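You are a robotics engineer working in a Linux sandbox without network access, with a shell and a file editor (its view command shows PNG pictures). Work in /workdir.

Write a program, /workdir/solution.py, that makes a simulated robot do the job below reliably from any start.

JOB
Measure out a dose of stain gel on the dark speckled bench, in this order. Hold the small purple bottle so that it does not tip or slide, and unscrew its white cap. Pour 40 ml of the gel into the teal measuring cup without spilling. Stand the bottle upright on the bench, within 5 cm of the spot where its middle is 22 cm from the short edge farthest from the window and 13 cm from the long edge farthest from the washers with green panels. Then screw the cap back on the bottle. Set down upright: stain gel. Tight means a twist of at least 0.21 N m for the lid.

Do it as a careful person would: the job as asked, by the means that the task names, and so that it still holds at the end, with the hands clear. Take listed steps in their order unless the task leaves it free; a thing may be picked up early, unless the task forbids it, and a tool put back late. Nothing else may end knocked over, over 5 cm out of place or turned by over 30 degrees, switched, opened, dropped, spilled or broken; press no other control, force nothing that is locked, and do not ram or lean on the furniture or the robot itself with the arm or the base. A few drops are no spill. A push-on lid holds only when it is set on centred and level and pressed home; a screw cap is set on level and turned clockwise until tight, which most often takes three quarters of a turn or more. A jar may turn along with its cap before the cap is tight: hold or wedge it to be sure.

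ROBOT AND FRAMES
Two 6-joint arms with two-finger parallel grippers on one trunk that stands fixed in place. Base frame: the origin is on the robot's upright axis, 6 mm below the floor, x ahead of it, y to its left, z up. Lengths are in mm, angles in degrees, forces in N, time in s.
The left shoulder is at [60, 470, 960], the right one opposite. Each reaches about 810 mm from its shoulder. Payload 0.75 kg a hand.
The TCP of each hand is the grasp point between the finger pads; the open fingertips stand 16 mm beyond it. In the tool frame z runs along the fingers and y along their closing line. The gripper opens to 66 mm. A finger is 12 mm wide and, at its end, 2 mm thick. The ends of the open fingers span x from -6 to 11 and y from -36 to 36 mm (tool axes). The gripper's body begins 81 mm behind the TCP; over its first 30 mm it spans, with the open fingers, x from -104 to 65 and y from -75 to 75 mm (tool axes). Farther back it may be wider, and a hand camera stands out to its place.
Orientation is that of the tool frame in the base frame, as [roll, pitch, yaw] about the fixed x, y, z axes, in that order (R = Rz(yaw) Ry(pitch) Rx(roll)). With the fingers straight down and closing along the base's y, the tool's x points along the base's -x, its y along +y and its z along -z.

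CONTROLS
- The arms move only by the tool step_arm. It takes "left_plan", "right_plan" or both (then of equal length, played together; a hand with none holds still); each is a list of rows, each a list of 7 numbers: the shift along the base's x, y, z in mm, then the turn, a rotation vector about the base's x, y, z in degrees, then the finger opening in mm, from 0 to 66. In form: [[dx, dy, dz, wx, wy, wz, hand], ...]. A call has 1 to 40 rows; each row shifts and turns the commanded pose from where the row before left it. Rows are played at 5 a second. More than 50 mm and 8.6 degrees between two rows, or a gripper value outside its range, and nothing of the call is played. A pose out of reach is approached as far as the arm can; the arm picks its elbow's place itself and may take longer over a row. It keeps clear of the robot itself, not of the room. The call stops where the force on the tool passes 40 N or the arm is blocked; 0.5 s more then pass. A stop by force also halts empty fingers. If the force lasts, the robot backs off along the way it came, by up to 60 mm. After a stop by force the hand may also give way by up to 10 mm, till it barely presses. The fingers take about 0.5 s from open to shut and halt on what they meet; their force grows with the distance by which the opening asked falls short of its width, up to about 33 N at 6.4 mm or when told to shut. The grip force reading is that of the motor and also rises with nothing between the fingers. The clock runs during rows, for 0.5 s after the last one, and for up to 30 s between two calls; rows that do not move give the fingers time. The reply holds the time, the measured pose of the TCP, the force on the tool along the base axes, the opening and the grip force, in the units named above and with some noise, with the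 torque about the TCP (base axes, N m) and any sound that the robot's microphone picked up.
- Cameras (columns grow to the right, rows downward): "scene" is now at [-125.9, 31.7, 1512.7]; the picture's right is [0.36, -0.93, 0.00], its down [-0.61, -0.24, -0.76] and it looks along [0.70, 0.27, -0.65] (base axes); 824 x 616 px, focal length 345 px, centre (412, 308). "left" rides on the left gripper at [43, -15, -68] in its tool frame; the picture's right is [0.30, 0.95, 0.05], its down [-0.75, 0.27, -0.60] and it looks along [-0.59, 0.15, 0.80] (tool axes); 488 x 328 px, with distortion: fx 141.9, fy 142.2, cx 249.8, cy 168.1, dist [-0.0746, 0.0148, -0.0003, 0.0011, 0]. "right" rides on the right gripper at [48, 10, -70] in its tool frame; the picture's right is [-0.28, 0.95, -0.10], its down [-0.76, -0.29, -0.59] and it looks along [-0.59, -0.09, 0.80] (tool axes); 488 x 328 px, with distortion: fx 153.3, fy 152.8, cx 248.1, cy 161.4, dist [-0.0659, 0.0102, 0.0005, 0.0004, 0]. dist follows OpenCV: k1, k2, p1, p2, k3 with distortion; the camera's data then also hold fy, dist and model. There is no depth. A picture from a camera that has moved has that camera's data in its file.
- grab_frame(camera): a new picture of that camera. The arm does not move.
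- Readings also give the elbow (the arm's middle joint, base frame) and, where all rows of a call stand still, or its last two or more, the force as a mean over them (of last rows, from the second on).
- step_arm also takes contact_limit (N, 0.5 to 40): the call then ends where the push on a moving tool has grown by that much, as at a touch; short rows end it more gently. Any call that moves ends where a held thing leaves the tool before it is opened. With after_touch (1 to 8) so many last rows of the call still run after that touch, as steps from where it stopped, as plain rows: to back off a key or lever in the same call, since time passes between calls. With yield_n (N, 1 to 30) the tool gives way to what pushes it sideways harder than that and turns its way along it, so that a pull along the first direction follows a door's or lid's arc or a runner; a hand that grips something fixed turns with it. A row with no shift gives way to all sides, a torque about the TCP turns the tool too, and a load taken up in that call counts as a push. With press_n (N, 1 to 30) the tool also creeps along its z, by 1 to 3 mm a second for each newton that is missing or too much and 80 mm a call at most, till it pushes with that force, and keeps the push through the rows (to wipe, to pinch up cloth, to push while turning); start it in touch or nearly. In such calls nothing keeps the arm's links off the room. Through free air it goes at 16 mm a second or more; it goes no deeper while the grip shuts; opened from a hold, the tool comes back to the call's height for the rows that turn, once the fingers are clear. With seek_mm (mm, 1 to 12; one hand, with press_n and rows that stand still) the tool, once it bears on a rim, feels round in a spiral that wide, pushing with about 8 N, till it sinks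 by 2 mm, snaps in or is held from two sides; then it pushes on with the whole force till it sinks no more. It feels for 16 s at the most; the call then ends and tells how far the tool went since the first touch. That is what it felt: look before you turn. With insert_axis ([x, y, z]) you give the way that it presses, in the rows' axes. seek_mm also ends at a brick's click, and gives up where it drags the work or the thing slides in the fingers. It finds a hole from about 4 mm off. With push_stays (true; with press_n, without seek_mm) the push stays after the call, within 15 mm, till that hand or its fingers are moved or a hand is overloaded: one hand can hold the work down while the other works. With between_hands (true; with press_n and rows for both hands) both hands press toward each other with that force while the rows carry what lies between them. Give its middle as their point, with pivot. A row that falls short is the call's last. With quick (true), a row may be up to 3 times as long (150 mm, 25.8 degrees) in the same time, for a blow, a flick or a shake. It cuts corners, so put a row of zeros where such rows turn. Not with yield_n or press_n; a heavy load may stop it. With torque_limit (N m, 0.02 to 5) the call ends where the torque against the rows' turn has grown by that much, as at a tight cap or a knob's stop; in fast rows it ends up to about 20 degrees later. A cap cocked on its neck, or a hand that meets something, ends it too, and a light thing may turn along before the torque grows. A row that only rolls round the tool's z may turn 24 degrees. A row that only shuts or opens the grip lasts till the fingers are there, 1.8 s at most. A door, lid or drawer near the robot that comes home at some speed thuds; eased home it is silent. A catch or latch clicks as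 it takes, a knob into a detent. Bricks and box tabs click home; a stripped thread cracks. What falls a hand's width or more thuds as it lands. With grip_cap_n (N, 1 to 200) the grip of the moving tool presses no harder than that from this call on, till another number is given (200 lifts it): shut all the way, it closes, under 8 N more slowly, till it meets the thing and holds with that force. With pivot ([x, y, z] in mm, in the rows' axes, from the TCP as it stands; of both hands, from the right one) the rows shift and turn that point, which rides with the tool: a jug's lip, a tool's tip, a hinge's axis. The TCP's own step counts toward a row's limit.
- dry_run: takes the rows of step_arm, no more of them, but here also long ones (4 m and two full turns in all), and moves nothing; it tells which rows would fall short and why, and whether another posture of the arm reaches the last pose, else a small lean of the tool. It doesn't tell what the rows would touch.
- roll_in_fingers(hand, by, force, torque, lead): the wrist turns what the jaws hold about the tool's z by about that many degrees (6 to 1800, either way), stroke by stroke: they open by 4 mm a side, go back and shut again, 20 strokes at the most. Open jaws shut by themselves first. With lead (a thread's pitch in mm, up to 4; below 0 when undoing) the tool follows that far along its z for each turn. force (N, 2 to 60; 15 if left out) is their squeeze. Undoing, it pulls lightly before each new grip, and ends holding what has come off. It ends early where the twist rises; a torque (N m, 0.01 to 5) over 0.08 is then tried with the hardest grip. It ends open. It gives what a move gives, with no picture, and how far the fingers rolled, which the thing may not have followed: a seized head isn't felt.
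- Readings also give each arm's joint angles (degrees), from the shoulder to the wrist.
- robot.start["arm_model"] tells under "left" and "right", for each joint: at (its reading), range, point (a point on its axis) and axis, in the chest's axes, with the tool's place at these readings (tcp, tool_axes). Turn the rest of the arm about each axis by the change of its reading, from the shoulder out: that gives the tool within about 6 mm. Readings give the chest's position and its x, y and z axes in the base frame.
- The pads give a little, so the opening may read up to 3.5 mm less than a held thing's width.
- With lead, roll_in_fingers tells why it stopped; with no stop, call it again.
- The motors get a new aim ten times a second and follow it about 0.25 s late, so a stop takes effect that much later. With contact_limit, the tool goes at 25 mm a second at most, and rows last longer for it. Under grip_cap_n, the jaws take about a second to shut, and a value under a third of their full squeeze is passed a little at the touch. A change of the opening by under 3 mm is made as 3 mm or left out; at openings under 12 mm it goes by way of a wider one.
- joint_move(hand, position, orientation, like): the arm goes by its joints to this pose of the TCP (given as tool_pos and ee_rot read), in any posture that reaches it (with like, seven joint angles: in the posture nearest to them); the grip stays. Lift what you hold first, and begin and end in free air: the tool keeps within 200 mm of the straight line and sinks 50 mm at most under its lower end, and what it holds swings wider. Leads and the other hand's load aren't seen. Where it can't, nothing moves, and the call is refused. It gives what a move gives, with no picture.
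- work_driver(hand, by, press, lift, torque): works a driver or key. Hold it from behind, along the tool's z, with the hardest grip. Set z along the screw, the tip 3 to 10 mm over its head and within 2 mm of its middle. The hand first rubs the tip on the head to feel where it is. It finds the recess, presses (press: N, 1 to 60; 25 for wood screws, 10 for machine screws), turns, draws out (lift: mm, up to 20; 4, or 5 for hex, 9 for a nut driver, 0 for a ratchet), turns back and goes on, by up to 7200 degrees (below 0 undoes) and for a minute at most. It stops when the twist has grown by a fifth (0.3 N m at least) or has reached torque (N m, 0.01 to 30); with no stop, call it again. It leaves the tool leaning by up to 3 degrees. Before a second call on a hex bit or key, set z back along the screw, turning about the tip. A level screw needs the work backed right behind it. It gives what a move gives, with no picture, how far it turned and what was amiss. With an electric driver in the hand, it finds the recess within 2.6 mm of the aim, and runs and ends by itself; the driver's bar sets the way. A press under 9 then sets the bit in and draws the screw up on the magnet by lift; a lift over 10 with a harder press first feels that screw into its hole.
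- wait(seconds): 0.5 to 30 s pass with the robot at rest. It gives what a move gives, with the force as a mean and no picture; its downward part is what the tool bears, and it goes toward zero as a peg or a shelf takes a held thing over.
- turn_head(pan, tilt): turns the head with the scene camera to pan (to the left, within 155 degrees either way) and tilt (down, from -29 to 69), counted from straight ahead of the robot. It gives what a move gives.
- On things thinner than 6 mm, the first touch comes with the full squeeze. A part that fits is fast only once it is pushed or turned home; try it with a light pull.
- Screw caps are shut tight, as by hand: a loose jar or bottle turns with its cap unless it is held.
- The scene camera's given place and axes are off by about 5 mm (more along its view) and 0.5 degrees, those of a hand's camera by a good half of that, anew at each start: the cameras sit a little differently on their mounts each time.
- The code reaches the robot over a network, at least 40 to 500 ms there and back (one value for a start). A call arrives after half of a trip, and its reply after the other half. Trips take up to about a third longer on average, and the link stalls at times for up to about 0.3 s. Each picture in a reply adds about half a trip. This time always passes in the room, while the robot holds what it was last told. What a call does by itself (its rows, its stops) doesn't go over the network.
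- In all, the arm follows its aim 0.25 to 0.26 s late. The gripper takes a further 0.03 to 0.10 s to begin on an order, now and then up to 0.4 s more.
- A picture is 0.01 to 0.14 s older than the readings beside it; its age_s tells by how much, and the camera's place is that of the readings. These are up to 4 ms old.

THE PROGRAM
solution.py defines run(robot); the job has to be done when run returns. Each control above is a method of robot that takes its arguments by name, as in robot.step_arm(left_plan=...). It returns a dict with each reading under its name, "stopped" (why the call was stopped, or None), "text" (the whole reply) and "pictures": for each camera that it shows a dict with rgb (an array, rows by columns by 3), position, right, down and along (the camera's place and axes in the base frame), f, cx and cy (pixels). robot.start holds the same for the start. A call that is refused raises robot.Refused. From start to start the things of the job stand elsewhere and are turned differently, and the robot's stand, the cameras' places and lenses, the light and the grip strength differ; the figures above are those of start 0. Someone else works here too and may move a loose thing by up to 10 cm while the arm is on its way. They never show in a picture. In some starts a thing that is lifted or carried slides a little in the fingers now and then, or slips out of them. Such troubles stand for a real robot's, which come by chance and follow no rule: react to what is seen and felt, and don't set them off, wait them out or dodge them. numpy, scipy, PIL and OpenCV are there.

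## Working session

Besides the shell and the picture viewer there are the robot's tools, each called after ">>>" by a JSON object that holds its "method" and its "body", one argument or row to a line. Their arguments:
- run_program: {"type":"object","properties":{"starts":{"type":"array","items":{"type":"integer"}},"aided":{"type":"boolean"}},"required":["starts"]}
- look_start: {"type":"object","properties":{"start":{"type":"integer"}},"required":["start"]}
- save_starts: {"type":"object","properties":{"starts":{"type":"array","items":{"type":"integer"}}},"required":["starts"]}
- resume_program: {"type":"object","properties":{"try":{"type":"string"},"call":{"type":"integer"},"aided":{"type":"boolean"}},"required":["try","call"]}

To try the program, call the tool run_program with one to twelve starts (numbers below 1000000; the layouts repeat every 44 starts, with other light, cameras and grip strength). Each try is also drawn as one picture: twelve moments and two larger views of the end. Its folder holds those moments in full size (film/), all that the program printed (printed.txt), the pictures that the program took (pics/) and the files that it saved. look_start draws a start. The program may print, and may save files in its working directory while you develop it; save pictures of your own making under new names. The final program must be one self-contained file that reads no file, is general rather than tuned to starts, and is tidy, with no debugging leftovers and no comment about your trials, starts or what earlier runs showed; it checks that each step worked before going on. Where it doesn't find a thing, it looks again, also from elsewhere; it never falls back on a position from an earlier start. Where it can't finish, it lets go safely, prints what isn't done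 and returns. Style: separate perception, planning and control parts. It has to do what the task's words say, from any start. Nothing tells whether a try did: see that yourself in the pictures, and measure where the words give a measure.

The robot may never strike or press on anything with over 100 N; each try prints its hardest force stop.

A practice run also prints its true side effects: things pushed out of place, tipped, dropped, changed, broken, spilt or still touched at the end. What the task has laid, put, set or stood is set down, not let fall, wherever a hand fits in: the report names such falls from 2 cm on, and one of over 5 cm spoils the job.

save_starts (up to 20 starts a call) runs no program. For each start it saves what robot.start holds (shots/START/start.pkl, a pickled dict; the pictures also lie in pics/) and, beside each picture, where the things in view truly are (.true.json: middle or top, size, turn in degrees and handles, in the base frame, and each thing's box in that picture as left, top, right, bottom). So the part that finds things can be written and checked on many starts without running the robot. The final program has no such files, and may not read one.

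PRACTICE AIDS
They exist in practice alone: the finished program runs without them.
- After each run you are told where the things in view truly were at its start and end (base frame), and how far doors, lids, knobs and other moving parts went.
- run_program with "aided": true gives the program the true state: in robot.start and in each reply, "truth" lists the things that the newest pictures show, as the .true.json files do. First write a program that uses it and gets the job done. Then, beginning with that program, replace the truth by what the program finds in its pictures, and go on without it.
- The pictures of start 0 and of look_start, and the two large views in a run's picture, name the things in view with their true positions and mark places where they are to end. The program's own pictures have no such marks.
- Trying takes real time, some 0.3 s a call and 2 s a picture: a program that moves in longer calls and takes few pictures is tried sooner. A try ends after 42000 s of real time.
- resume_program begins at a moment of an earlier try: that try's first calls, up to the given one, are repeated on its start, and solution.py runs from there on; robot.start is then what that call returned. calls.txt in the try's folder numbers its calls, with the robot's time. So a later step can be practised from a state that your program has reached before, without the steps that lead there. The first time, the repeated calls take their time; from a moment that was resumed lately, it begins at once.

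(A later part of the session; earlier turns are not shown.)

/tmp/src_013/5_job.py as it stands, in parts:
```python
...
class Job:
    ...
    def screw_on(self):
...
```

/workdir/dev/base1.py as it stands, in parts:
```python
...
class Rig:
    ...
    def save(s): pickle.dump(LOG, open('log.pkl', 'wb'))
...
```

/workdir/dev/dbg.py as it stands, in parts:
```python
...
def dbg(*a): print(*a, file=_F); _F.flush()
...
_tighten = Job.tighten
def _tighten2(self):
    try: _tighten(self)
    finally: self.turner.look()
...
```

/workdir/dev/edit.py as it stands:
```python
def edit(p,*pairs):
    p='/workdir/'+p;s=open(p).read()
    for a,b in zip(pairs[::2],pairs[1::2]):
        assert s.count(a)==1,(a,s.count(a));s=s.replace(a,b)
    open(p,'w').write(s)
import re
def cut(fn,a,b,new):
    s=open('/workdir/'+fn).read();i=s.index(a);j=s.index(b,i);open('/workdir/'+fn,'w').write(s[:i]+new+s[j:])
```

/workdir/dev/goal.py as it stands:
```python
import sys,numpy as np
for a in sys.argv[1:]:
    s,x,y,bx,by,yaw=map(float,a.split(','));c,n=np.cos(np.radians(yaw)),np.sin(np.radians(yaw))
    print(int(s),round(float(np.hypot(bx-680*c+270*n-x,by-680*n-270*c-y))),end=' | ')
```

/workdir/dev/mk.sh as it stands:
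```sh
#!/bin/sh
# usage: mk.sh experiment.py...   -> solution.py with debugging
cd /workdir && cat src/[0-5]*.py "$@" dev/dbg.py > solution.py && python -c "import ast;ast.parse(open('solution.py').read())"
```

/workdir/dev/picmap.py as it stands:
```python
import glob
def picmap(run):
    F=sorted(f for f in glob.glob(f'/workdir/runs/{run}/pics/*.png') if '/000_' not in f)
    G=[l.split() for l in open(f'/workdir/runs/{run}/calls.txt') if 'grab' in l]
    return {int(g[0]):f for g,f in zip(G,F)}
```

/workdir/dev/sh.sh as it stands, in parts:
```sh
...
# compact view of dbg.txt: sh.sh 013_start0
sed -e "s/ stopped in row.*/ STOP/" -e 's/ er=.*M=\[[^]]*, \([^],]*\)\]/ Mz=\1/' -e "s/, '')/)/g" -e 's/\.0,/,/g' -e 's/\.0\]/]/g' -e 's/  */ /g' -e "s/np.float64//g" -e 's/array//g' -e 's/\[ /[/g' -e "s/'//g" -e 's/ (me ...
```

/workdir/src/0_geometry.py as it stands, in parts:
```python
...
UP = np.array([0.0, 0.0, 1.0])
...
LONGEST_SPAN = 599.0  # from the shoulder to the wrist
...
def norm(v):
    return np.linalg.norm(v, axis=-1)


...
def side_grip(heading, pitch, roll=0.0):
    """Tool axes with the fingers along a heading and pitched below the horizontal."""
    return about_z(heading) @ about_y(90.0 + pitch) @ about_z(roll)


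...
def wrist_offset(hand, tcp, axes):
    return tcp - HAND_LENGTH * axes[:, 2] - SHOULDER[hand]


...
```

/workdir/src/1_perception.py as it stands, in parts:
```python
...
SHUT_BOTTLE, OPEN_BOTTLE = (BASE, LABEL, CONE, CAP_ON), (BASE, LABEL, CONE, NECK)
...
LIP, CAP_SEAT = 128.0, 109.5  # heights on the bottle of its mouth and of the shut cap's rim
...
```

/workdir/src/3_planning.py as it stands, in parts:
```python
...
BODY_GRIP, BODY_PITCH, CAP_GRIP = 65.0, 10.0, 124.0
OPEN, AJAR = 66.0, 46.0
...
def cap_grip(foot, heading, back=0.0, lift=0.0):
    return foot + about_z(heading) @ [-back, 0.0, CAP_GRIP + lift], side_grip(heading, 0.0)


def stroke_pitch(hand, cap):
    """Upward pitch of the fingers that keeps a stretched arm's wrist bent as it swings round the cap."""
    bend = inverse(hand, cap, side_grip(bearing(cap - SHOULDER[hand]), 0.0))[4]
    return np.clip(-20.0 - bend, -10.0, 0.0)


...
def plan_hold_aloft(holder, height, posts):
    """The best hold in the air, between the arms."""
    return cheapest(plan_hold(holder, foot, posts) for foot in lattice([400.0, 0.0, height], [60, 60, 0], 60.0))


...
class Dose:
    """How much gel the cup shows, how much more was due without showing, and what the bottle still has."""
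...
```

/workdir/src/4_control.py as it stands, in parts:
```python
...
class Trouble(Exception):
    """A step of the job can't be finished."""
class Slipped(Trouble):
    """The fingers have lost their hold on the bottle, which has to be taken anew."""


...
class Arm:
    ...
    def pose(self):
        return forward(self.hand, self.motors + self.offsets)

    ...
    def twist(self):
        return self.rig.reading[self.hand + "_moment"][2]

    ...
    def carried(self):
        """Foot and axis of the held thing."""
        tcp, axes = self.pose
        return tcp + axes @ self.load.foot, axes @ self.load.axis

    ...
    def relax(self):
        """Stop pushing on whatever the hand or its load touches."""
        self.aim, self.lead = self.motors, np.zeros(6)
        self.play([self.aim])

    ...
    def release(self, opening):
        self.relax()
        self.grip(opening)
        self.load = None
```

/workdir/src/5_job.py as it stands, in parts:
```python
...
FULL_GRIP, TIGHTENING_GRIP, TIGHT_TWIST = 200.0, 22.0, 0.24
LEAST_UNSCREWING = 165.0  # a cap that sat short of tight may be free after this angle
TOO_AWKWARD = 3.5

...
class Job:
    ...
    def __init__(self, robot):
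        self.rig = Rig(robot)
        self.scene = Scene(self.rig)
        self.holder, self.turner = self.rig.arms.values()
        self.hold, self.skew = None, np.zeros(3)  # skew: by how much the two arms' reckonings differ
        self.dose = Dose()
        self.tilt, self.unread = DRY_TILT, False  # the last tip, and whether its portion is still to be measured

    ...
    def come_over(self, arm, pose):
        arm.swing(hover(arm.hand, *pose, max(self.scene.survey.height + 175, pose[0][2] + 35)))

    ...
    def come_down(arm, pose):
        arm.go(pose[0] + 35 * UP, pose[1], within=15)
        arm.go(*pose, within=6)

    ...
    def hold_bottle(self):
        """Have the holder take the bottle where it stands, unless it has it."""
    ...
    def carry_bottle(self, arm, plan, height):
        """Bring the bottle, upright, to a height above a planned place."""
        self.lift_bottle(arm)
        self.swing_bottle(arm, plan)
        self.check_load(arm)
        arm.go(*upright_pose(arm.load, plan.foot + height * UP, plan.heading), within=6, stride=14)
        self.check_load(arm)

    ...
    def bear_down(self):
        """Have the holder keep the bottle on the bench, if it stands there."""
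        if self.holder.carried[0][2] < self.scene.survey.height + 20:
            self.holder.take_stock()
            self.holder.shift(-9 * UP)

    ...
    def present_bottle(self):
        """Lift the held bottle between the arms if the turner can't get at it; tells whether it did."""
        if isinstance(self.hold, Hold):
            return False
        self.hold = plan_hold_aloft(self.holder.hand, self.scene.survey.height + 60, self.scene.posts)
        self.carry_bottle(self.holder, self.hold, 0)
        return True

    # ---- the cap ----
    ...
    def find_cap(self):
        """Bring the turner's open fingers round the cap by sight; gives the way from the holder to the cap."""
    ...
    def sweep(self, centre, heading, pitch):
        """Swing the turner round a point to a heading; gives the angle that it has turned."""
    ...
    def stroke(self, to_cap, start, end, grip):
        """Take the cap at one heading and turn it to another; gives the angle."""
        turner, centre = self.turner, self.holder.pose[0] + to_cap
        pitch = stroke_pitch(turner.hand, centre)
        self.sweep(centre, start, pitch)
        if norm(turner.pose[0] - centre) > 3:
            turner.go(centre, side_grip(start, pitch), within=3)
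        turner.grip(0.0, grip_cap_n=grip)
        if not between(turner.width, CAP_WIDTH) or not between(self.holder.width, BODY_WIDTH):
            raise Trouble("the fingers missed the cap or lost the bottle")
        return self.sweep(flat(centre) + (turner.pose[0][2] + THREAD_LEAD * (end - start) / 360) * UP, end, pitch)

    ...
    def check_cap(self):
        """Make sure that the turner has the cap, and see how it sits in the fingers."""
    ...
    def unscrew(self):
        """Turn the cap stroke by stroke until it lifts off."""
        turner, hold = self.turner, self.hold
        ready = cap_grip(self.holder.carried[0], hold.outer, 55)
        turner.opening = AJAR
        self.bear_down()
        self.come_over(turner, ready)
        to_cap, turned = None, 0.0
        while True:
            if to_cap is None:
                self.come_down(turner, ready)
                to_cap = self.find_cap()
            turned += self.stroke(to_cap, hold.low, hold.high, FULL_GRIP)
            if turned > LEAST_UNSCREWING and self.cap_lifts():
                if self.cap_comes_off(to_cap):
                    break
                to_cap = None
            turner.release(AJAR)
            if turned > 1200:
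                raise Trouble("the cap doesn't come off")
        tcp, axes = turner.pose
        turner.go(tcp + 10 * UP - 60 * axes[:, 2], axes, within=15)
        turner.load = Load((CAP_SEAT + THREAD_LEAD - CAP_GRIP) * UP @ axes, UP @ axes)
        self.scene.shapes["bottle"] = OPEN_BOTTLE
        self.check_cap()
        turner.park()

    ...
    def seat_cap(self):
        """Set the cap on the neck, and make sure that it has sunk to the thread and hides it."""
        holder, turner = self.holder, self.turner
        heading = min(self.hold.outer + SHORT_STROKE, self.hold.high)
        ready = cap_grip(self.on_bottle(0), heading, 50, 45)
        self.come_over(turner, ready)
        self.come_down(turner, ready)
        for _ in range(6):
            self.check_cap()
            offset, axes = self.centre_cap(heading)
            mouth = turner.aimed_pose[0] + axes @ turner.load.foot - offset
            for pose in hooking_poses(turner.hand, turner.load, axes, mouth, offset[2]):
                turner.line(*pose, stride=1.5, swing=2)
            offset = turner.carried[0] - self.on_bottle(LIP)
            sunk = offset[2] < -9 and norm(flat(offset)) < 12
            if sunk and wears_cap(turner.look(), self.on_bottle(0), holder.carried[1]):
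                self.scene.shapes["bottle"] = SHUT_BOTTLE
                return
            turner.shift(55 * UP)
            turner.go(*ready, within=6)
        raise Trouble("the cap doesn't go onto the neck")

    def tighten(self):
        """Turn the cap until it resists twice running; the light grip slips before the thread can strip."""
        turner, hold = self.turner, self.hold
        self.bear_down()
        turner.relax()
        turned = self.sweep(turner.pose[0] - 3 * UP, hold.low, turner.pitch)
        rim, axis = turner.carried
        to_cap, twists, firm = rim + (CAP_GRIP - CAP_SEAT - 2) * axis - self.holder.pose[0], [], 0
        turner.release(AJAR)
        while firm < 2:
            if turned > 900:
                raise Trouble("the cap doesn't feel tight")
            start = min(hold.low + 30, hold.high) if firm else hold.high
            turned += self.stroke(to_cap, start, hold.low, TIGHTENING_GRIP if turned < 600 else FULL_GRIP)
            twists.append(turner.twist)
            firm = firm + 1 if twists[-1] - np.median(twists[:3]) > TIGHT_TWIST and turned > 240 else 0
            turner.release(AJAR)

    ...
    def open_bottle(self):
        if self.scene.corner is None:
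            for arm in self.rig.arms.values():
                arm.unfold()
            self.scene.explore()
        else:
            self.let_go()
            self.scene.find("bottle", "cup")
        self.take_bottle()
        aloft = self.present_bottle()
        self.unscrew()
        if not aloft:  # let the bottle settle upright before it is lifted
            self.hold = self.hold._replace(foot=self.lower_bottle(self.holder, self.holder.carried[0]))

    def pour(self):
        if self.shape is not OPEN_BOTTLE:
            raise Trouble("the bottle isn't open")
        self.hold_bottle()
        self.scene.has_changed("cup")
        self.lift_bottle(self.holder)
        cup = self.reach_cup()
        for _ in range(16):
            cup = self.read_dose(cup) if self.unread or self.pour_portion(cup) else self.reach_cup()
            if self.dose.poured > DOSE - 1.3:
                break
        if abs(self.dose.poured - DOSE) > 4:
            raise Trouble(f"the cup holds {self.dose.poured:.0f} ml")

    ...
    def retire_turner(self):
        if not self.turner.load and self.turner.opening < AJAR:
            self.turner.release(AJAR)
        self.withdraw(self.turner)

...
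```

```bash
cd /workdir; s=152546; awk '{d=$2-p; p=$2; printf "%s%s ", (NR%10==0?"["$1":"int($2)"]":""), ($4=="step_arm"?sprintf("%.1f",d):substr($4,1,1))}' runs/045_start$s/calls.txt | sed 's/.*\[200:/[200:/'; echo; cd dev; python - <<'E'
from PIL import Image, ImageDraw
from picmap import *
import glob
P=picmap('045_start152546');L=[n for n in P if n>225];print([(n,P[n][-9:-8]) for n in L]);print([f[-11:] for f in sorted(glob.glob('../runs/045_start152546/film/*'))][-4:])
L=L[-12:]
W=Image.new('RGB',(1464,738))
for i,n in enumerate(L):
    im=Image.open(P[n]).convert('RGB').resize((366,246)).point(lambda v:int(255*(v/255)**.75));ImageDraw.Draw(im).text((4,4),str(n),fill='yellow');W.paste(im,(366*(i%4),246*(i//4)))
W.save('/tmp/a.png')
E
```

```text
[200:299]2.2 1.4 2.2 g 2.3 g g 1.6 4.8 2.2 [210:316]1.4 2.3 g 9.1 g 2.0 g 1.4 1.0 1.0 [220:334]0.9 1.0 1.0 0.8 1.2 g g g 1.0 0.8 [230:341]0.8 0.8 0.7 g 1.9 g 4.9 1.1 1.2 g [240:354]2.1 0.8 g g 1.7 g g 2.2 3.1 2.6 [250:366]2.0 2.4 1.8 g 1.0 0.8 2.6 0.8 1.2 2.8 [260:381]0.9 0.7 0.8 0.9 0.8 1.9 2.4 0.8 1.2 2.6 [270:394]0.8 0.7 0.9 0.8 0.8 1.8 2.0 0.9 1.2 1.9 [280:405]0.8 1.0 1.1 0.9 0.8 1.7 2.1 0.8 1.2 1.7 [290:418]1.2 0.9 1.0 1.0 1.0 1.8 2.4 0.8 1.2 2.4 [300:431]1.0 1.0 0.9 1.0 1.0 1.8 2.5 0.8 1.2 2.4 [310:445]1.0 1.0 1.0 1.0 1.1 1.8 1.8 1.0 1.4 1.4 [320:458]1.1 1.2 1.1 1.2 1.2 2.6 0.8 1.1 1.8 1.2 [330:471]1.0 4.7 1.0 0.9 0.9 1.2 1.8 1.2 0.9 1.2 [340:486]1.0 1.2 1.2 3.9 t g 
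[(226, '_'), (227, 'r'), (233, 'r'), (235, 'r'), (239, '_'), (242, 'r'), (243, '_'), (245, 'r'), (246, '_'), (253, '_'), (345, 's')]
['08_306s.png', '09_369s.png', '10_456s.png', '11_494s.png']
```

View /tmp/a.png

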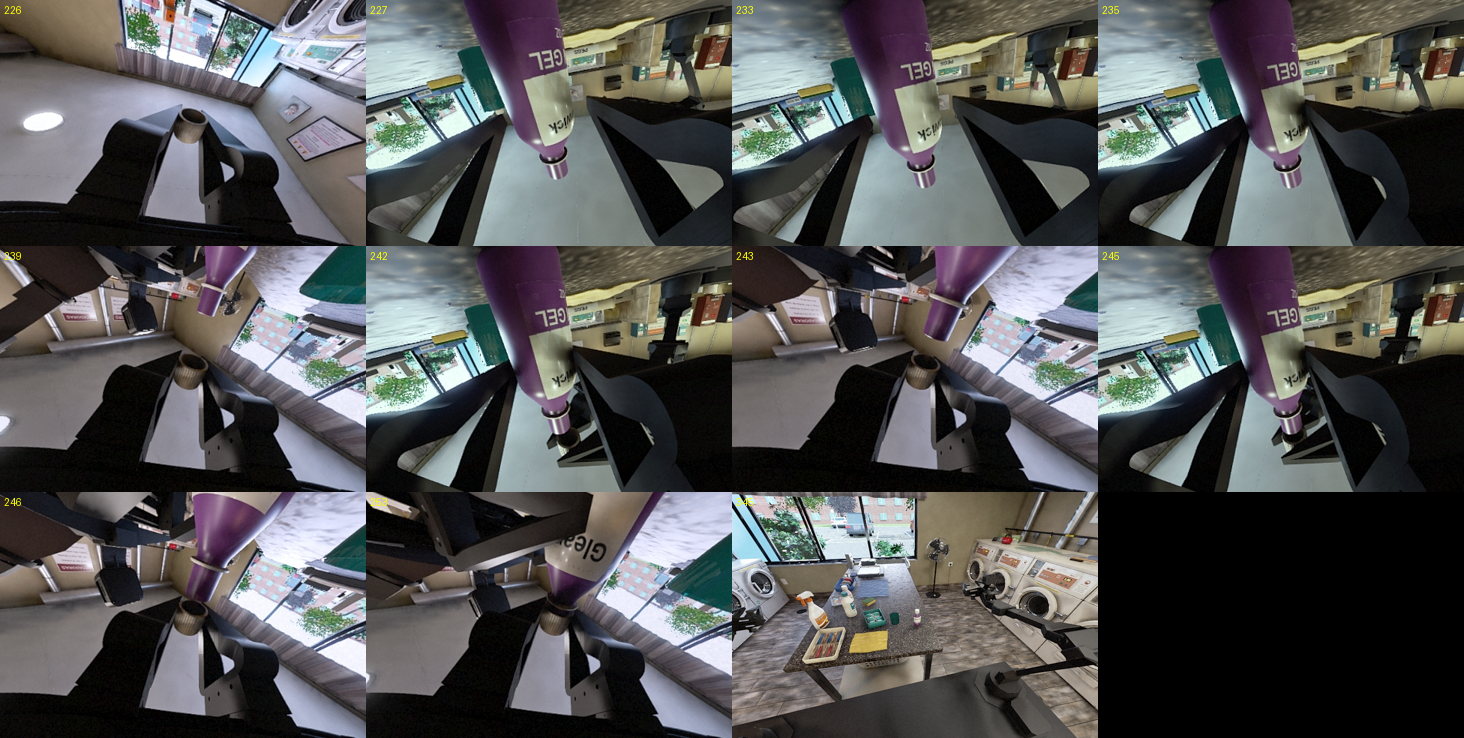

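```bash
cd /workdir; sh dev/mk.sh; grep "> plan_at_goal" runs/0{18,19,20,22}_start42/dbg.txt | cut -c6-120; grep -n "^def within_reach" -B12 -A10 src/0_geometry.py | cut -d- -f2-; sed -n 6,14p src/4_control.py; cd dev; python goal.py 152546,562,-217,1242,25,-5 110337,516,-102,1229,102,-5 116367,487,-16,1142,319,5 122396,448,-13,1130,241,-1 128428,543,-43,1221,279,3 134457,575,40,1237,-270,-47 140486,447,-23,1159,168,-7 146516,471,54,1132,368,4 158575,562,-14,1216,328,6 164571,441,-434,703,-1129,-94 220006,454,52,1138,309,-1 226053,479,-35,1181,194,-4
```

```text
018_start42/dbg.txt:> plan_at_goal (2.03 [ 522.9 -165.1  876.7] -63.91 43.37 83.37 83.37) 
018_start42/dbg.txt:> plan_at_goal (2.28 [ 522.9 -165.1  876.7] 78.37 -63.91 -38.91 -63.91) 
018_start42/dbg.txt:> plan_at_goal (1.31 [ 518.8 -162.1  880. ] -64.03 43.87 83.87 83.87) 
018_start42/dbg.txt:> plan_at_goal (1.45 [ 518.8 -162.1  880. ] 78.87 -64.03 -39.03 -64.03) 
018_start42/dbg.txt:> plan_at_goal (1.29 [ 518.5 -161.6  880. ] -64.02 43.93 83.93 83.93) 
018_start42/dbg.txt:> plan_at_goal (1.42 [ 518.5 -161.6  880. ] 78.93 -64.02 -39.02 -64.02) 
018_start42/dbg.txt:> plan_at_goal (1.35 [ 519.9 -162.3  879.8] -63.97 43.78 83.78 83.78) 
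018_start42/dbg.txt:> plan_at_goal (1.50 [ 519.9 -162.3  879.8] 78.78 -63.97 -38.97 -63.97) 
018_start42/dbg.txt:> plan_at_goal (1.50 [ 519.9 -162.3  879.8] 78.78 -63.97 -38.97 -63.97) 
019_start42/dbg.txt:> plan_at_goal (1.67 [ 521.1 -164.7  879.8] -64.00 43.51 83.51 83.51) 
019_start42/dbg.txt:> plan_at_goal (1.96 [ 521.1 -164.7  879.8] 78.51 -64.00 -39.00 -64.00) 
019_start42/dbg.txt:> plan_at_goal (1.25 [ 518.8 -160.2  879.7] -63.94 44.03 84.03 84.03) 
019_start42/dbg.txt:> plan_at_goal (1.36 [ 518.8 -160.2  879.7] 79.03 -63.94 -38.94 -63.94) 
019_start42/dbg.txt:> plan_at_goal (1.24 [ 518.6 -159.9  879.7] -63.94 44.07 84.07 84.07) 
019_start42/dbg.txt:> plan_at_goal (1.34 [ 518.6 -159.9  879.7] 79.07 -63.94 -38.94 -63.94) 
019_start42/dbg.txt:> plan_at_goal (1.36 [ 518.9 -163.5  880. ] -64.08 43.74 83.74 83.74) 
019_start42/dbg.txt:> plan_at_goal (1.52 [ 518.9 -163.5  880. ] 78.74 -64.08 -39.08 -64.08) 
019_start42/dbg.txt:> plan_at_goal (1.52 [ 518.9 -163.5  880. ] 78.74 -64.08 -39.08 -64.08) 
020_start42/dbg.txt:> plan_at_goal (2.01 [ 522.7 -165.1  877.6] -63.92 43.38 83.38 83.38) 
020_start42/dbg.txt:> plan_at_goal (2.27 [ 522.7 -165.1  877.6] 78.38 -63.92 -38.92 -63.92) 
020_start42/dbg.txt:> plan_at_goal (1.08 [ 518.9 -157.7  879.6] -68.83 44.24 84.24 84.24) 
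020_start42/dbg.txt:> plan_at_goal (1.19 [ 518.9 -157.7  879.6] 79.24 -68.83 -38.83 -68.83) 
020_start42/dbg.txt:> plan_at_goal (1.08 [ 518.9 -157.8  879.6] -68.83 44.23 84.23 84.23) 
020_start42/dbg.txt:> plan_at_goal (1.19 [ 518.9 -157.8  879.6] 79.23 -68.83 -38.83 -68.83) 
020_start42/dbg.txt:> plan_at_goal (1.34 [ 519.6 -162.4  879.7] -63.99 43.80 83.80 83.80) 
020_start42/dbg.txt:> plan_at_goal (1.49 [ 519.6 -162.4  879.7] 78.80 -63.99 -38.99 -63.99) 
020_start42/dbg.txt:> plan_at_goal (1.49 [ 519.6 -162.4  879.7] 78.80 -63.99 -38.99 -63.99) 
022_start42/dbg.txt:> plan_at_goal (1.33 [ 519.9 -161.6  881.8] -63.94 43.85 83.85 83.85) 
022_start42/dbg.txt:> plan_at_goal (1.48 [ 519.9 -161.6  881.8] 78.85 -63.94 -38.94 -63.94) 
022_start42/dbg.txt:> plan_at_goal (1.10 [ 517.8 -158.8  880.5] -68.95 44.21 84.21 84.21) 
022_start42/dbg.txt:> plan_at_goal (1.21 [ 517.8 -158.8  880.5] 79.21 -68.95 -38.95 -68.95) 
022_start42/dbg.txt:> plan_at_goal (1.10 [ 517.8 -158.9  880.5] -68.95 44.20 84.20 84.20) 
022_start42/dbg.txt:> plan_at_goal (1.21 [ 517.8 -158.9  880.5] 79.20 -68.95 -38.95 -68.95) 
022_start42/dbg.txt:> plan_at_goal (1.24 [ 519.1 -159.6  880.3] -63.90 44.06 84.06 84.06) 
022_start42/dbg.txt:> plan_at_goal (1.35 [ 519.1 -159.6  880.3] 79.06 -63.90 -38.90 -63.90) 
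022_start42/dbg.txt:> plan_at_goal (1.35 [ 519.1 -159.6  880.3] 79.06 -63.90 -38.90 -63.90) 
    axes = about_z(q[0])
    elbow = SHOULDER[hand] + UPPER_ARM * (axes @ about_y(q[1] + ELBOW_CRANK))[:, 2]
    axes = axes @ about_y(q[1] + q[2])
    wrist = elbow + FOREARM * axes[:, 2]
    axes = axes @ about_z(q[3]) @ about_y(q[4]) @ about_z(q[5])
    return wrist + HAND_LENGTH * axes[:, 2], axes


def wrist_offset(hand, tcp, axes):
    return tcp - HAND_LENGTH * axes[:, 2] - SHOULDER[hand]


97:def within_reach(hand, tcp, axes):
    """The pose, drawn toward the shoulder if the arm can't stretch that far."""
    wrist = wrist_offset(hand, tcp, axes)
    return tcp - unit(wrist) * max(norm(wrist) - LONGEST_SPAN, 0.0), axes


def inverse(hand, tcp, axes, near=None):
    """Joint angles for a tool pose: with the wrist bent up, or else closest to `near`."""
    wrist = wrist_offset(hand, tcp, axes)
    span = min(norm(wrist), UPPER_ARM + FOREARM - 0.01)
    slope = angle_between(wrist, UP)

PLAY = np.array([0.12, 1.0, 0.35, 0.3, 0.3, 0.2])  # how far friction keeps each joint behind its aim
MOST_TRIM = np.array([1.0, 1.8, 1.8, 3.0, 3.0, 3.0])  # bounds the push on whatever is in the way
PARKED = np.array([0.0, -25.0, 130.0, 0.0, -20.0, 0.0])


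def droop(motors):
    """How far the arm's weight bends its joints."""
    return np.array([0.0, 1.4 / 600, 0.0, 0.0, 0.0, 0.0]) * norm(flat(forward("left", motors)[0] - SHOULDER["left"]))
152546 38 | 110337 13 | 116367 7 | 122396 5 | 128428 21 | 134457 3 | 140486 7 | 146516 3 | 158575 6 | 164571 40 | 220006 1 | 226053 9 | 
```

>>> {"method": "run_program", "body": {
  "starts": [152546],
  "aided": true
}}

```text
start 152546: the program ran to its end; ended at 532 s after 370 calls; force stops 3, the hardest at 40 N; side effects: none; picture: runs/046_start152546/film.png
truly, at the start (base frame, mm): stain gel bottle middle [496.0, -226.0, 943.0], turned -84.0 degrees; measuring cup middle [618.0, -79.0, 916.0], turned 124.0 degrees; folding bench top top [1242.0, 25.0, 879.0], turned -5.0 degrees; lid middle [496.0, -226.0, 999.0], turned -57.0 degrees; dolly peg middle [452.0, 374.0, 890.0], turned -4.0 degrees; dolly peg middle [450.0, 348.0, 890.0], turned -4.0 degrees; dolly peg middle [448.0, 322.0, 890.0], turned -4.0 degrees; dolly peg middle [446.0, 296.0, 890.0], turned -4.0 degrees; dolly peg middle [444.0, 270.0, 890.0], turned -4.0 degrees; peg tray middle [500.0, 318.0, 896.0], turned -4.0 degrees; spray bottle trigger middle [675.0, 402.0, 1104.0], turned to -0.0 degrees (shut 0.0, open 20.0); dolly peg middle [556.0, 366.0, 890.0], turned 176.0 degrees; dolly peg middle [555.0, 340.0, 890.0], turned 176.0 degrees; dolly peg middle [553.0, 315.0, 890.0], turned 176.0 degrees; dolly peg middle [551.0, 289.0, 890.0], turned 176.0 degrees; dolly peg middle [549.0, 263.0, 890.0], turned 176.0 degrees
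truly, at the end (base frame, mm): stain gel bottle middle [550.0, -203.0, 943.0], turned -91.0 degrees; measuring cup middle [618.0, -79.0, 916.0], turned 124.0 degrees; folding bench top top [1242.0, 25.0, 879.0], turned -5.0 degrees; spray bottle trigger middle [675.0, 402.0, 1104.0], turned to -0.0 degrees (shut 0.0, open 20.0); dolly peg middle [452.0, 374.0, 890.0], turned -4.0 degrees; dolly peg middle [450.0, 348.0, 890.0], turned -4.0 degrees; spray bottle middle [710.0, 391.0, 1013.0], turned -19.0 degrees; dolly peg middle [556.0, 366.0, 890.0], turned 176.0 degrees; lid middle [550.0, -203.0, 1000.0], turned -11.0 degrees; dolly peg middle [448.0, 322.0, 890.0], turned -4.0 degrees; peg tray middle [500.0, 318.0, 896.0], turned -4.0 degrees; dolly peg middle [555.0, 340.0, 890.0], turned 176.0 degrees; dolly peg middle [446.0, 296.0, 890.0], turned -4.0 degrees; dolly peg middle [553.0, 315.0, 890.0], turned 176.0 degrees; dolly peg middle [444.0, 270.0, 890.0], turned -4.0 degrees; dolly peg middle [551.0, 289.0, 890.0], turned 176.0 degrees
truly, parts that move: spray bottle trigger turns from 0 (shut) to 20 (open) degrees: -0 at the start, -0 to -0 on the way, -0 at the end
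Not done: screwing the cap on (the fingers missed the cap or lost the bottle).
The cup holds about 39 ml.
```

```bash
cd /workdir; grep "> plan_at_goal" runs/046_start152546/dbg.txt;  sed -n '/> seat_cap/,/> tighten/p' runs/046_start152546/dbg.txt | sed 's/ er=\[[^]]*\]//; s/ M=\[[^]]*\]//; s/ t=[0-9.]*//; s/ g=[0-9.]*//; s/\.[0-9]\?\([] ]\)/\1/g; s/  */ /g; s/(.mea.*//' | cut -c1-150 | head -48
```

```text
> plan_at_goal (1.31 [ 522.4 -159.   881.6] -63.68 43.93 83.93 83.93) 
> plan_at_goal (1.44 [ 522.4 -159.   881.6] 78.93 -63.68 -38.68 -63.68) 
> plan_at_goal (1.07 [ 517.3 -158.8  878.3] -68.97 44.23 84.23 84.23) 
> plan_at_goal (1.18 [ 517.3 -158.8  878.3] 79.23 -68.97 -38.97 -68.97) 
> plan_at_goal (1.08 [ 517.4 -159.1  878.3] -68.98 44.21 84.21 84.21) 
> plan_at_goal (1.19 [ 517.4 -159.1  878.3] 79.21 -68.98 -38.98 -68.98) 
> plan_at_goal (2.75 [ 517.7 -171.5  878.5] -64.49 43.11 83.11 83.11) 
> plan_at_goal (3.09 [ 517.7 -171.5  878.5] 78.11 -64.49 -39.49 -64.49) 
> plan_at_goal (3.09 [ 517.7 -171.5  878.5] 78.11 -64.49 -39.49 -64.49) 
> seat_cap None T1685
 #255 step2 r p=[ 517 -169 943] e=[0 0 8] F=[-4 -1 7] w=41 q=[ 16 33 100 -83 -64 50] 
> bear_down None T1688
 #256 step1 l p=[ 518 -168 1002] e=[ 0 -0 0] F=[-4 2 2] w=21 q=[-56 62 36 -59 -13 53] 
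 #257 step10 l p=[ 517 -168 1002 ] e=[-1 0 2] F=[-9 15 10] w=21 q=[-50 63 36 57 -15 -61] 
 #258 step1 l p=[ 517 -168 1001] e=[-0 0 -0] F=[ 3 -5 -0] w=21 q=[-50 63 36 57 -15 -61] 
 #259 step2 l p=[ 518 -167 1002] e=[0 0 0] F=[ 3 -7 -2] w=46 q=[-50 63 36 57 -15 -61] 
 #260 step10 l p=[ 520 -168 1000] e=[ 0 0 -3] F=[-14 17 8] w=46 q=[-58 69 29 -47 -24 42] 
 #261 step1 l p=[ 520 -167 1004] e=[ 1 1 -0] F=[-13 16 8] w=46 q=[-58 69 28 -49 -25 45] 
 #262 step2 l p=[ 519 -168 1004] e=[0 0 0] F=[-11 14 7] w=21 q=[-58 70 28 -49 -25 45] 
 #263 step10 l p=[ 519 -171 1004] e=[-0 -1 -0] F=[-16 24 6] w=21 q=[-50 68 31 32 -22 -37] 
> stroke 25.14 
 #264 step1 l p=[ 520 -171 1003] e=[ 0 -0 -0] F=[-11 22 1] w=21 q=[-50 69 30 30 -22 -35] 
 #265 step2 l p=[ 519 -172 1007] e=[-0 -1 3] F=[-11 18 3] w=46 q=[-50 69 29 31 -23 -36] 
 #266 step9 l p=[ 520 -169 996] e=[ 0 -0 -8] F=[-13 17 8] w=46 q=[-58 70 28 -49 -24 44] 
 #267 step1 l p=[ 521 -168 1001 ] e=[ 2 0 -3] F=[-7 9 2] w=46 q=[-58 70 27 -51 -24 46] 
 #268 step1 l p=[ 519 -169 998] e=[-0 -0 -6] F=[ 14 -15 -6] w=46 q=[-58 70 28 -49 -25 44] 
 #269 step1 l p=[ 519 -168 993] e=[ -0 -0 -10] F=[ 16 -19 -11] w=46 q=[-58 70 28 -48 -25 43] 
 #270 step1 l p=[ 519 -168 999] e=[-0 0 -5] F=[ 2 -2 -8] w=46 q=[-58 69 29 -49 -25 44] 
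 #271 step1 l p=[ 519 -168 1003] e=[-0 -0 -1] F=[-6 4 -3] w=46 q=[-58 69 28 -49 -24 44] 
 #272 step2 l p=[ 520 -168 1003] e=[ 0 0 -0] F=[-5 6 -0] w=21 q=[-58 69 28 -50 -24 45] 
 #273 step10 l p=[ 519 -171 1003] e=[-1 0 -0] F=[-15 25 4] w=21 q=[-50 68 31 36 -22 -41] 
> stroke 25.44 
 #274 step1 l p=[ 519 -170 1003] e=[-0 0 -0] F=[ 3 -1 0] w=21 q=[-50 68 31 36 -22 -41] 
 #275 step2 l p=[ 519 -171 1002] e=[-1 -0 -0] F=[ 2 -4 -6] w=45 q=[-50 68 31 37 -22 -42] 
 #276 step11 l p=[ 518 -168 1019] e=[-1 0 15] F=[-14 18 8] w=45 q=[-58 68 28 -48 -24 43] 
 #277 step1 l p=[ 520 -167 1005] e=[0 1 1] F=[-9 12 6] w=45 q=[-58 69 28 -49 -25 44] 
 #278 step1 l p=[ 520 -168 1003] e=[ 0 -0 -1 ] F=[-15 16 8] w=45 q=[-58 70 27 -50 -24 45] 
 #279 step1 l p=[ 519 -169 1000] e=[-0 -0 -4] F=[ 15 -16 -7] w=45 q=[-58 70 28 -48 -25 44] 
 #280 step1 l p=[ 519 -169 996] e=[-0 -0 -8 ] F=[ 14 -18 -11] w=45 q=[-58 70 28 -48 -25 44] 
 #281 step1 l p=[ 519 -169 998] e=[-0 -0 -5] F=[ 0 -0 -6] w=45 q=[-58 70 28 -49 -24 44] 
 #282 step2 l p=[ 519 -169 1004] e=[ 0 -0 0] F=[ 11 -14 -6] w=21 q=[-58 69 28 -49 -24 44] 
 #283 step10 l p=[ 521 -172 1004] e=[-0 -0 -0] F=[-13 24 5] w=21 q=[-50 69 29 36 -20 -42] 
> stroke 24.54 
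 #284 step1 l p=[ 521 -172 1004] e=[-0 0 -0] F=[ 7 -14 0 ] w=21 q=[-50 69 28 37 -20 -43] 
 #285 step2 l p=[ 521 -172 1003] e=[ 0 0 -0] F=[ 4 -5 -4 ] w=45 q=[-50 69 28 37 -20 -42] 
 #286 step10 l p=[ 520 -168 1011] e=[0 0 7] F=[-1 3 3] w=45 q=[-58 69 27 -50 -24 45] 
 #287 step1 l p=[ 520 -167 1005] e=[0 0 1] F=[ 4 -3 2] w=45 q=[-58 69 28 -48 -25 43] 
 #288 step1 l p=[ 520 -167 1002] e=[ 0 0 -1] F=[-14 16 5] w=45 q=[-58 69 28 -49 -25 45] 
 #289 step1 l p=[ 518 -169 1005] e=[-1 -0 1] F=[-7 6 4] w=45 q=[-58 69 28 -48 -25 43] 
 #290 step1 l p=[ 521 -168 1003] e=[ 1 0 -0] F=[-15 16 6] w=45 q=[-58 69 28 -50 -24 45] 
 #291 step1 l p=[ 520 -168 1005] e=[-0 0 1] F=[ 4 -4 2] w=45 q=[-58 69 28 -48 -25 43] 
 #292 step2 l p=[ 518 -168 1005] e=[-1 0 1] F=[ 15 -16 0] w=22 q=[-58 69 29 -47 -25 43] 
 #293 step10 l p=[ 523 -172 1005] e=[ 1 -0 0] F=[ 12 -16 0] w=22 q=[-53 68 31 5 -18 -11] stopped in row 9 (left hand): the force on the tool passed it
> stroke 16.09 
 #294 step1 l p=[ 523 -173 1005] e=[ 0 -0 -0] F=[-5 8 -7] w=22 q=[-53 68 31 5 -18 -10] ['stops so far: 1, the hardest at 40 N']
 #295 step2 l p=[ 523 -172 1005] e=[ 0 0 -0] F=[ 9 -13 -8] w=45 q=[-53 68 31 5 -18 -10] ['stops so far: 1, the hardest at 40 N']
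 #296 step6 l p=[ 519 -167 1028] e=[-1 0 24] F=[-13 17 7] w=45 q=[-58 68 27 -48 -24 44] ['stops so far: 1, the hardest at 40 N']
```

```bash
cd /workdir; grep -B8 "> seat_cap" runs/046_start152546/dbg.txt | grep look | cut -c1-120; sed -n '/#297 /,/> stand_at_goal\|> return_bottle/p' runs/046_start152546/dbg.txt | grep -v "step1 " | sed 's/ er=\[[^]]*\]//; s/ M=\[[^]]*\]//; s/ t=[0-9.]*//; s/ g=[0-9.]*//; s/\.[0-9]\?\([] ]\)/\1/g; s/  */ /g; s/(.mea.*//; s/..stops so.*//; s/in row.*//' | cut -c1-120 | head -30; for f in runs/0{18,19,20,22,27}_*/dbg.txt; do echo $(grep "> plan_at_goal" $f | awk 'NF>9' | tail -1 | awk '{print substr($3,2)}') $(echo $f | sed 's/.*start//; s/.dbg.txt//') $(sed -n '/> seat_cap/,/> tighten/p' $f | grep -o "q=\[[^]]*" | tr -d 'q=[' | awk '{print $3}' | sort -n | head -1); done | sort -rn | head -22 | tr '\n' ';'; grep -n "LONGEST_SPAN.*=\|ELBOW_CRANK.*=" src/0_geometry.py; sed -n '/def choose_hands/,/def come_over/p' src/5_job.py
```

```text
  #254 look left ('sta', [519.0, -161.0, 943.0], -86.0, 1, '') ('lid', [518.0, -162.0, 1002.0], -152.0, 1, '') ('mea', [
 #297 step2 l p=[ 520 -167 1006 ] e=[-0 1 1] F=[-11 13 7] w=45 q=[-58 69 29 -49 -25 44] 
 #302 step2 l p=[ 519 -169 1015] e=[-0 -0 11] F=[ 1 -3 1] w=24 q=[-58 69 27 -49 -24 45] 
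 #303 step9 l p=[ 526 -174 1016] e=[ 4 -2 1] F=[ 5 -7 -0] w=24 q=[-52 69 27 7 -15 -13] stopped 
> stroke 16.29 
 #305 step2 l p=[ 526 -174 1016] e=[ 0 0 -0] F=[ 16 -24 -6] w=46 q=[-53 69 27 6 -15 -12] 
 #306 step6 l p=[ 518 -167 1021] e=[-2 0 16] F=[-3 4 2] w=46 q=[-58 68 29 -47 -24 43] 
 #307 step2 l p=[ 519 -167 1013] e=[-1 0 8] F=[-5 8 6 ] w=46 q=[-58 68 29 -48 -25 43] 
 #308 step2 l p=[ 520 -166 1011] e=[-0 1 6] F=[-1 2 5] w=46 q=[-58 68 29 -49 -25 44] 
 #309 step2 l p=[ 520 -167 1017] e=[-0 0 12] F=[-16 16 6] w=46 q=[-58 69 27 -49 -24 45] 
 #310 step2 l p=[ 520 -168 1012] e=[-0 -0 7] F=[-12 13 5] w=46 q=[-58 69 27 -49 -24 44] 
 #311 step2 l p=[ 520 -168 1008] e=[-0 -0 3] F=[-8 9 7] w=46 q=[-58 69 28 -49 -24 45] 
 #312 step2 l p=[ 519 -169 1008] e=[-1 -1 3] F=[-8 7 5] w=24 q=[-58 69 27 -50 -24 45] 
 #313 step9 l p=[ 526 -169 1007] e=[ 4 3 -0] F=[ 3 -9 -0] w=24 q=[-50 69 28 34 -20 -41] 
> stroke 24.10 
 #315 step2 l p=[ 527 -168 1007] e=[ 1 1 -0] F=[ 9 -14 -4] w=45 q=[-50 69 29 32 -21 -40] 
 #316 step9 l p=[ 521 -167 1009] e=[0 0 5] F=[-12 15 7] w=45 q=[-58 69 29 -46 -24 42] 
 #317 step2 l p=[ 522 -166 1008] e=[1 1 4] F=[-6 9 4] w=45 q=[-58 69 28 -49 -25 44] 
 #318 step2 l p=[ 519 -168 1009] e=[-1 -0 5] F=[-4 3 3] w=45 q=[-58 69 28 -49 -25 44] 
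 #319 step2 l p=[ 519 -169 1009] e=[-2 -1 5] F=[-2 2 2] w=45 q=[-58 69 28 -48 -24 44] 
 #320 step2 l p=[ 521 -167 1014] e=[0 0 9] F=[-11 13 6] w=45 q=[-58 69 28 -49 -24 44] 
 #321 step2 l p=[ 521 -167 1012] e=[0 0 8] F=[-10 12 6] w=45 q=[-58 69 27 -50 -24 45] 
 #322 step2 l p=[ 519 -169 1010] e=[-1 -1 6] F=[-12 13 8] w=24 q=[-58 69 27 -50 -24 46] 
 #323 step9 l p=[ 527 -169 1010 ] e=[5 3 0] F=[-3 7 2] w=24 q=[-50 69 27 35 -20 -42] 
> stroke 24.29 
 #325 step2 l p=[ 527 -169 1016] e=[0 0 6] F=[ 4 -11 -1] w=46 q=[-50 69 27 34 -20 -41] 
 #326 step9 l p=[ 519 -167 997] e=[-2 0 -7 ] F=[-12 15 5] w=46 q=[-58 68 31 -45 -25 41] 
 #327 step2 l p=[ 521 -166 1008] e=[0 1 3] F=[ 6 -6 -6 ] w=46 q=[-58 69 29 -49 -25 44] 
 #328 step2 l p=[ 520 -167 1011] e=[-0 0 6] F=[-4 6 3] w=46 q=[-58 69 28 -49 -25 44] 
 #329 step2 l p=[ 520 -168 1013] e=[-0 -0 8] F=[-15 17 6] w=46 q=[-58 69 28 -49 -24 44] 
 #330 step2 l p=[ 520 -167 1013] e=[-0 0 8] F=[0 1 3] w=46 q=[-58 69 28 -49 -24 44] 
236.08 39 76.;202.48 11 84.;188.67 11 78.;184.36 55 81.;103.44 41 76.;20.75 67 77.;2.28 13 46.;1.52 42 24.;1.50 42 21.;1.49 42 26.;1.35 42 26.;0.66 30 44.;0.60 426 47.;0.57 28 43.;0.55 33 52.;0.51 33 56.;0.45 204 46.;0.44 35 59.;0.43 20 61.;0.37 871 60.;0.27 29 52.;0.24 43 62.;26:UPPER_ARM, FOREARM, HAND_LENGTH, ELBOW_CRANK = 305.8, 300.0, 199.7, 11.23
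27:LONGEST_SPAN = 599.0  # from the shoulder to the wrist
    def choose_hands(self):
        def cost(hand):
            pour = plan_pour(hand, USUAL_LOAD, self.scene.cup, self.scene.posts)
            hold = plan_at_goal(plan_hold, hand, self.scene.goal, self.scene.posts)
            return 2 * pour.cost + min(hold.cost, TOO_AWKWARD)

        hand = min(HANDS, key=cost)
        self.holder, self.turner = self.rig.arms[hand], self.rig.arms[OTHER[hand]]

    def come_over(self, arm, pose):
```

```bash
cd /workdir; sed -i 's/\bSlipped\b/LostHold/g' src/*.py; grep -c Slipped dev/mock.py dev/dbg.py; cd dev; python - <<'E'
from edit import *
edit('src/4_control.py','"""The fingers have lost their hold on the bottle, which has to be taken anew."""','"""A hand has lost its hold on the bottle or the cap, so that the step has to be taken up anew."""')
edit('src/5_job.py',
'''LEAST_UNSCREWING = 165.0  # a cap that sat short of tight may be free after this angle
''','''LEAST_UNSCREWING, LEAST_SCREWING = 165.0, 240.0  # angles after which the cap may be free, or tight
''',
'''        self.dose = Dose()
''','''        self.unscrewed, self.seated = 0.0, False  # how far the cap has been undone, and whether it is back on
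        self.dose = Dose()
''',
'''        """Lift the held bottle between the arms if the turner can't get at it; tells whether it did."""
        if isinstance(self.hold, Hold):
            return False
        self.hold = plan_hold_aloft(self.holder.hand, self.scene.survey.height + 60, self.scene.posts)
        self.carry_bottle(self.holder, self.hold, 0)
        return True
''','''        """Lift the held bottle between the arms, where the turner gets at it easily."""
        self.hold = plan_hold_aloft(self.holder.hand, self.scene.survey.height + 60, self.scene.posts)
        self.carry_bottle(self.holder, self.hold, 0)
''',
'''        aloft = self.present_bottle()
''','''        aloft = not isinstance(self.hold, Hold)
        if aloft:
            self.present_bottle()
''',
'''        self.sweep(centre, start, pitch)
        if norm(turner.pose[0]''','''        if norm(wrist_offset(turner.hand, centre, side_grip(start, pitch))) > LONGEST_SPAN + 7:
            raise LostHold("the cap is beyond the hand's reach")
        self.sweep(centre, start, pitch)
        if norm(turner.pose[0]''',
'raise Trouble("the fingers missed the cap','raise LostHold("the fingers missed the cap',
'''        to_cap, turned = None, 0.0
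''','''        to_cap = None
''','''            turned += self.stroke(to_cap, hold.low, hold.high, FULL_GRIP)
            if turned > LEAST_UNSCREWING''','''            self.unscrewed += self.stroke(to_cap, hold.low, hold.high, FULL_GRIP)
            if self.unscrewed > LEAST_UNSCREWING''','if turned > 1200:','if self.unscrewed > 1200:',
'''                self.scene.shapes["bottle"] = SHUT_BOTTLE
                return
''','''                self.scene.shapes["bottle"], self.seated = SHUT_BOTTLE, True
                return
''',
'''    def tighten(self):
        """Turn the cap until it resists twice running; the light grip slips before the thread can strip."""
        turner, hold = self.turner, self.hold
        self.bear_down()
        turner.relax()
        turned = self.sweep(turner.pose[0] - 3 * UP, hold.low, turner.pitch)
        rim, axis = turner.carried
        to_cap, twists, firm = rim + (CAP_GRIP - CAP_SEAT - 2) * axis - self.holder.pose[0], [], 0
        turner.release(AJAR)
        while firm < 2:
''','''    def screw_on(self):
        """Turn the seated cap into its thread before letting go of it, and then on until it is tight."""
        turner = self.turner
        self.bear_down()
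        turner.relax()
        turned = self.sweep(turner.pose[0] - 3 * UP, self.hold.low, turner.pitch)
        rim, axis = turner.carried
        to_cap = rim + (CAP_GRIP - CAP_SEAT - 2) * axis - self.holder.pose[0]
        turner.release(AJAR)
        self.tighten(to_cap, turned, [])

    def finish_screwing(self):
        """Take up a cap that may be nearly tight; a swing with open fingers shows the joints' own twist."""
        turner, hold = self.turner, self.hold
        ready = cap_grip(self.holder.carried[0], hold.outer, 55)
        self.come_over(turner, ready)
        self.come_down(turner, ready)
        to_cap = self.find_cap()
        centre = self.holder.pose[0] + to_cap
        for heading in (hold.high, hold.low):
            self.sweep(centre, heading, stroke_pitch(turner.hand, centre))
        self.tighten(to_cap, LEAST_SCREWING, [turner.twist] * 3)

    def tighten(self, to_cap, turned, twists):
        """Turn the cap until it resists twice running; the light grip slips before the thread can strip.

        The first three twists are what a loose cap reads as.
        """
        turner, hold, firm = self.turner, self.hold, 0
        while firm < 2:
''','TIGHT_TWIST and turned > 240 else','TIGHT_TWIST and turned > LEAST_SCREWING else',
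'''        if self.shape is not OPEN_BOTTLE:
            raise Trouble("the cap wasn't taken off")
        self.check_cap()
        self.hold_bottle()
        self.present_bottle()
        self.seat_cap()
        self.tighten()
''','''        if self.shape is OPEN_BOTTLE:
            self.check_cap()
            self.hold_bottle()
            if not isinstance(self.hold, Hold):
                self.present_bottle()
            self.seat_cap()
            self.screw_on()
        elif self.seated:
            self.retire_turner()
            self.hold_bottle()
            self.present_bottle()
            self.finish_screwing()
        else:
            raise Trouble("the cap wasn't taken off")
''')
edit('dev/dbg.py','''def _tighten2(self):
    try: _tighten(self)''','''def _tighten2(self, *a):
    try: _tighten(self, *a)''')
E
cd ..; sh dev/mk.sh; awk 'length>120' src/*.py; cd dev; timeout 570 python mock.py 42 11 2>&1 | tail -5
```

```text
dev/mock.py:0
dev/dbg.py:0
42 t489 n312 p85 ml40.3 sp0 goal23 ang0 {'missneck': (-3, 242), 'bottlel': (-1, 243)} moved The cup holds about 41 ml. 34s
11 t478 n278 p75 ml40.3 sp0 goal26 ang0 {'missneck': (-3, 208), 'bottlel': (0, 211)} moved The cup holds about 40 ml. 31s
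```

>>> {"method": "run_program", "body": {
  "starts": [152546],
  "aided": true
}}

```text
start 152546: the program ran to its end; ended at 541 s after 367 calls; force stops 1, the hardest at 40 N; side effects: none; picture: runs/047_start152546/film.png
truly, at the start (base frame, mm): stain gel bottle middle [496.0, -226.0, 943.0], turned -84.0 degrees; measuring cup middle [618.0, -79.0, 916.0], turned 124.0 degrees; folding bench top top [1242.0, 25.0, 879.0], turned -5.0 degrees; lid middle [496.0, -226.0, 999.0], turned -57.0 degrees; dolly peg middle [452.0, 374.0, 890.0], turned -4.0 degrees; dolly peg middle [450.0, 348.0, 890.0], turned -4.0 degrees; dolly peg middle [448.0, 322.0, 890.0], turned -4.0 degrees; dolly peg middle [446.0, 296.0, 890.0], turned -4.0 degrees; dolly peg middle [444.0, 270.0, 890.0], turned -4.0 degrees; peg tray middle [500.0, 318.0, 896.0], turned -4.0 degrees; spray bottle trigger middle [675.0, 402.0, 1104.0], turned to -0.0 degrees (shut 0.0, open 20.0); dolly peg middle [556.0, 366.0, 890.0], turned 176.0 degrees; dolly peg middle [555.0, 340.0, 890.0], turned 176.0 degrees; dolly peg middle [553.0, 315.0, 890.0], turned 176.0 degrees; dolly peg middle [551.0, 289.0, 890.0], turned 176.0 degrees; dolly peg middle [549.0, 263.0, 890.0], turned 176.0 degrees
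truly, at the end (base frame, mm): stain gel bottle middle [537.0, -199.0, 943.0], turned -134.0 degrees; measuring cup middle [618.0, -79.0, 916.0], turned 124.0 degrees; folding bench top top [1242.0, 25.0, 879.0], turned -5.0 degrees; spray bottle trigger middle [675.0, 402.0, 1104.0], turned to -0.0 degrees (shut 0.0, open 20.0); dolly peg middle [452.0, 374.0, 890.0], turned -4.0 degrees; dolly peg middle [450.0, 348.0, 890.0], turned -4.0 degrees; spray bottle middle [710.0, 391.0, 1013.0], turned -19.0 degrees; dolly peg middle [556.0, 366.0, 890.0], turned 176.0 degrees; lid middle [537.0, -199.0, 999.0], turned -103.0 degrees; dolly peg middle [448.0, 322.0, 890.0], turned -4.0 degrees; dolly peg middle [555.0, 340.0, 890.0], turned 176.0 degrees; peg tray middle [500.0, 318.0, 896.0], turned -4.0 degrees; dolly peg middle [446.0, 296.0, 890.0], turned -4.0 degrees; dolly peg middle [553.0, 315.0, 890.0], turned 176.0 degrees; dolly peg middle [444.0, 270.0, 890.0], turned -4.0 degrees; dolly peg middle [551.0, 289.0, 890.0], turned 176.0 degrees
truly, parts that move: spray bottle trigger turns from 0 (shut) to 20 (open) degrees: -0 at the start, -0 to -0 on the way, -0 at the end
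The cup holds about 40 ml.
```

```bash
cd /workdir; sed -n '/> seat_cap/,$p' runs/047_start152546/dbg.txt | grep -B1 "^> stroke\|^> tighten\|^> find_cap\|stopped" | grep -v "^--\|on_bottle" | sed 's/ er=\[[^]]*\]//; s/ q=\[[^]]*\]//; s/ t=[0-9.]*//; s/ e=\[[^]]*\]//; s/ F=\[[^]]*\]//; s/  */ /g; s/(.mea.*//; s/..stops so.*//; s/in row.*//' | cut -c1-130 | tr '\n' ' ' | cut -c1-2600
```

```text
 #282 step10 l p=[ 521.4 -171.9 1005.7] M=[0.18, 0.31, 0.35] w=21.8 g=18.9  > stroke 25.06   #291 step2 l p=[ 520. -168.6 1004.1] M=[0.01, 0.11, 0.08] w=22.6 g=20.0   #292 step10 l p=[ 522.9 -172. 1004.2] M=[0.46, 0.23, 0.02] w=22.6 g=19.7 stopped  > stroke 16.16  > find_cap [-2.5 3.1 60.5]   #322 step14 l p=[ 456.6 6.3 1063.9] M=[-0.03, -0.45, 0.39] w=21.5 g=18.8  > stroke 65.36   #327 step14 l p=[ 454.3 8.3 1065. ] M=[-0.12, -0.37, 0.42] w=21.8 g=17.3  > stroke 65.27   #335 step14 l p=[ 455.4 7.2 1064. ] M=[0.03, -0.39, 0.69] w=21.8 g=18.9  > stroke 65.45   #340 step6 l p=[ 454. 5.2 1061.8] M=[0.14, -0.05, 0.87] w=21.5 g=18.7  > stroke 29.56   #342 step2 l p=[ 454.7 5. 1065. ] M=[0.33, -0.01, 0.3] w=46.2 g=0.0  > tighten None T2011 
```

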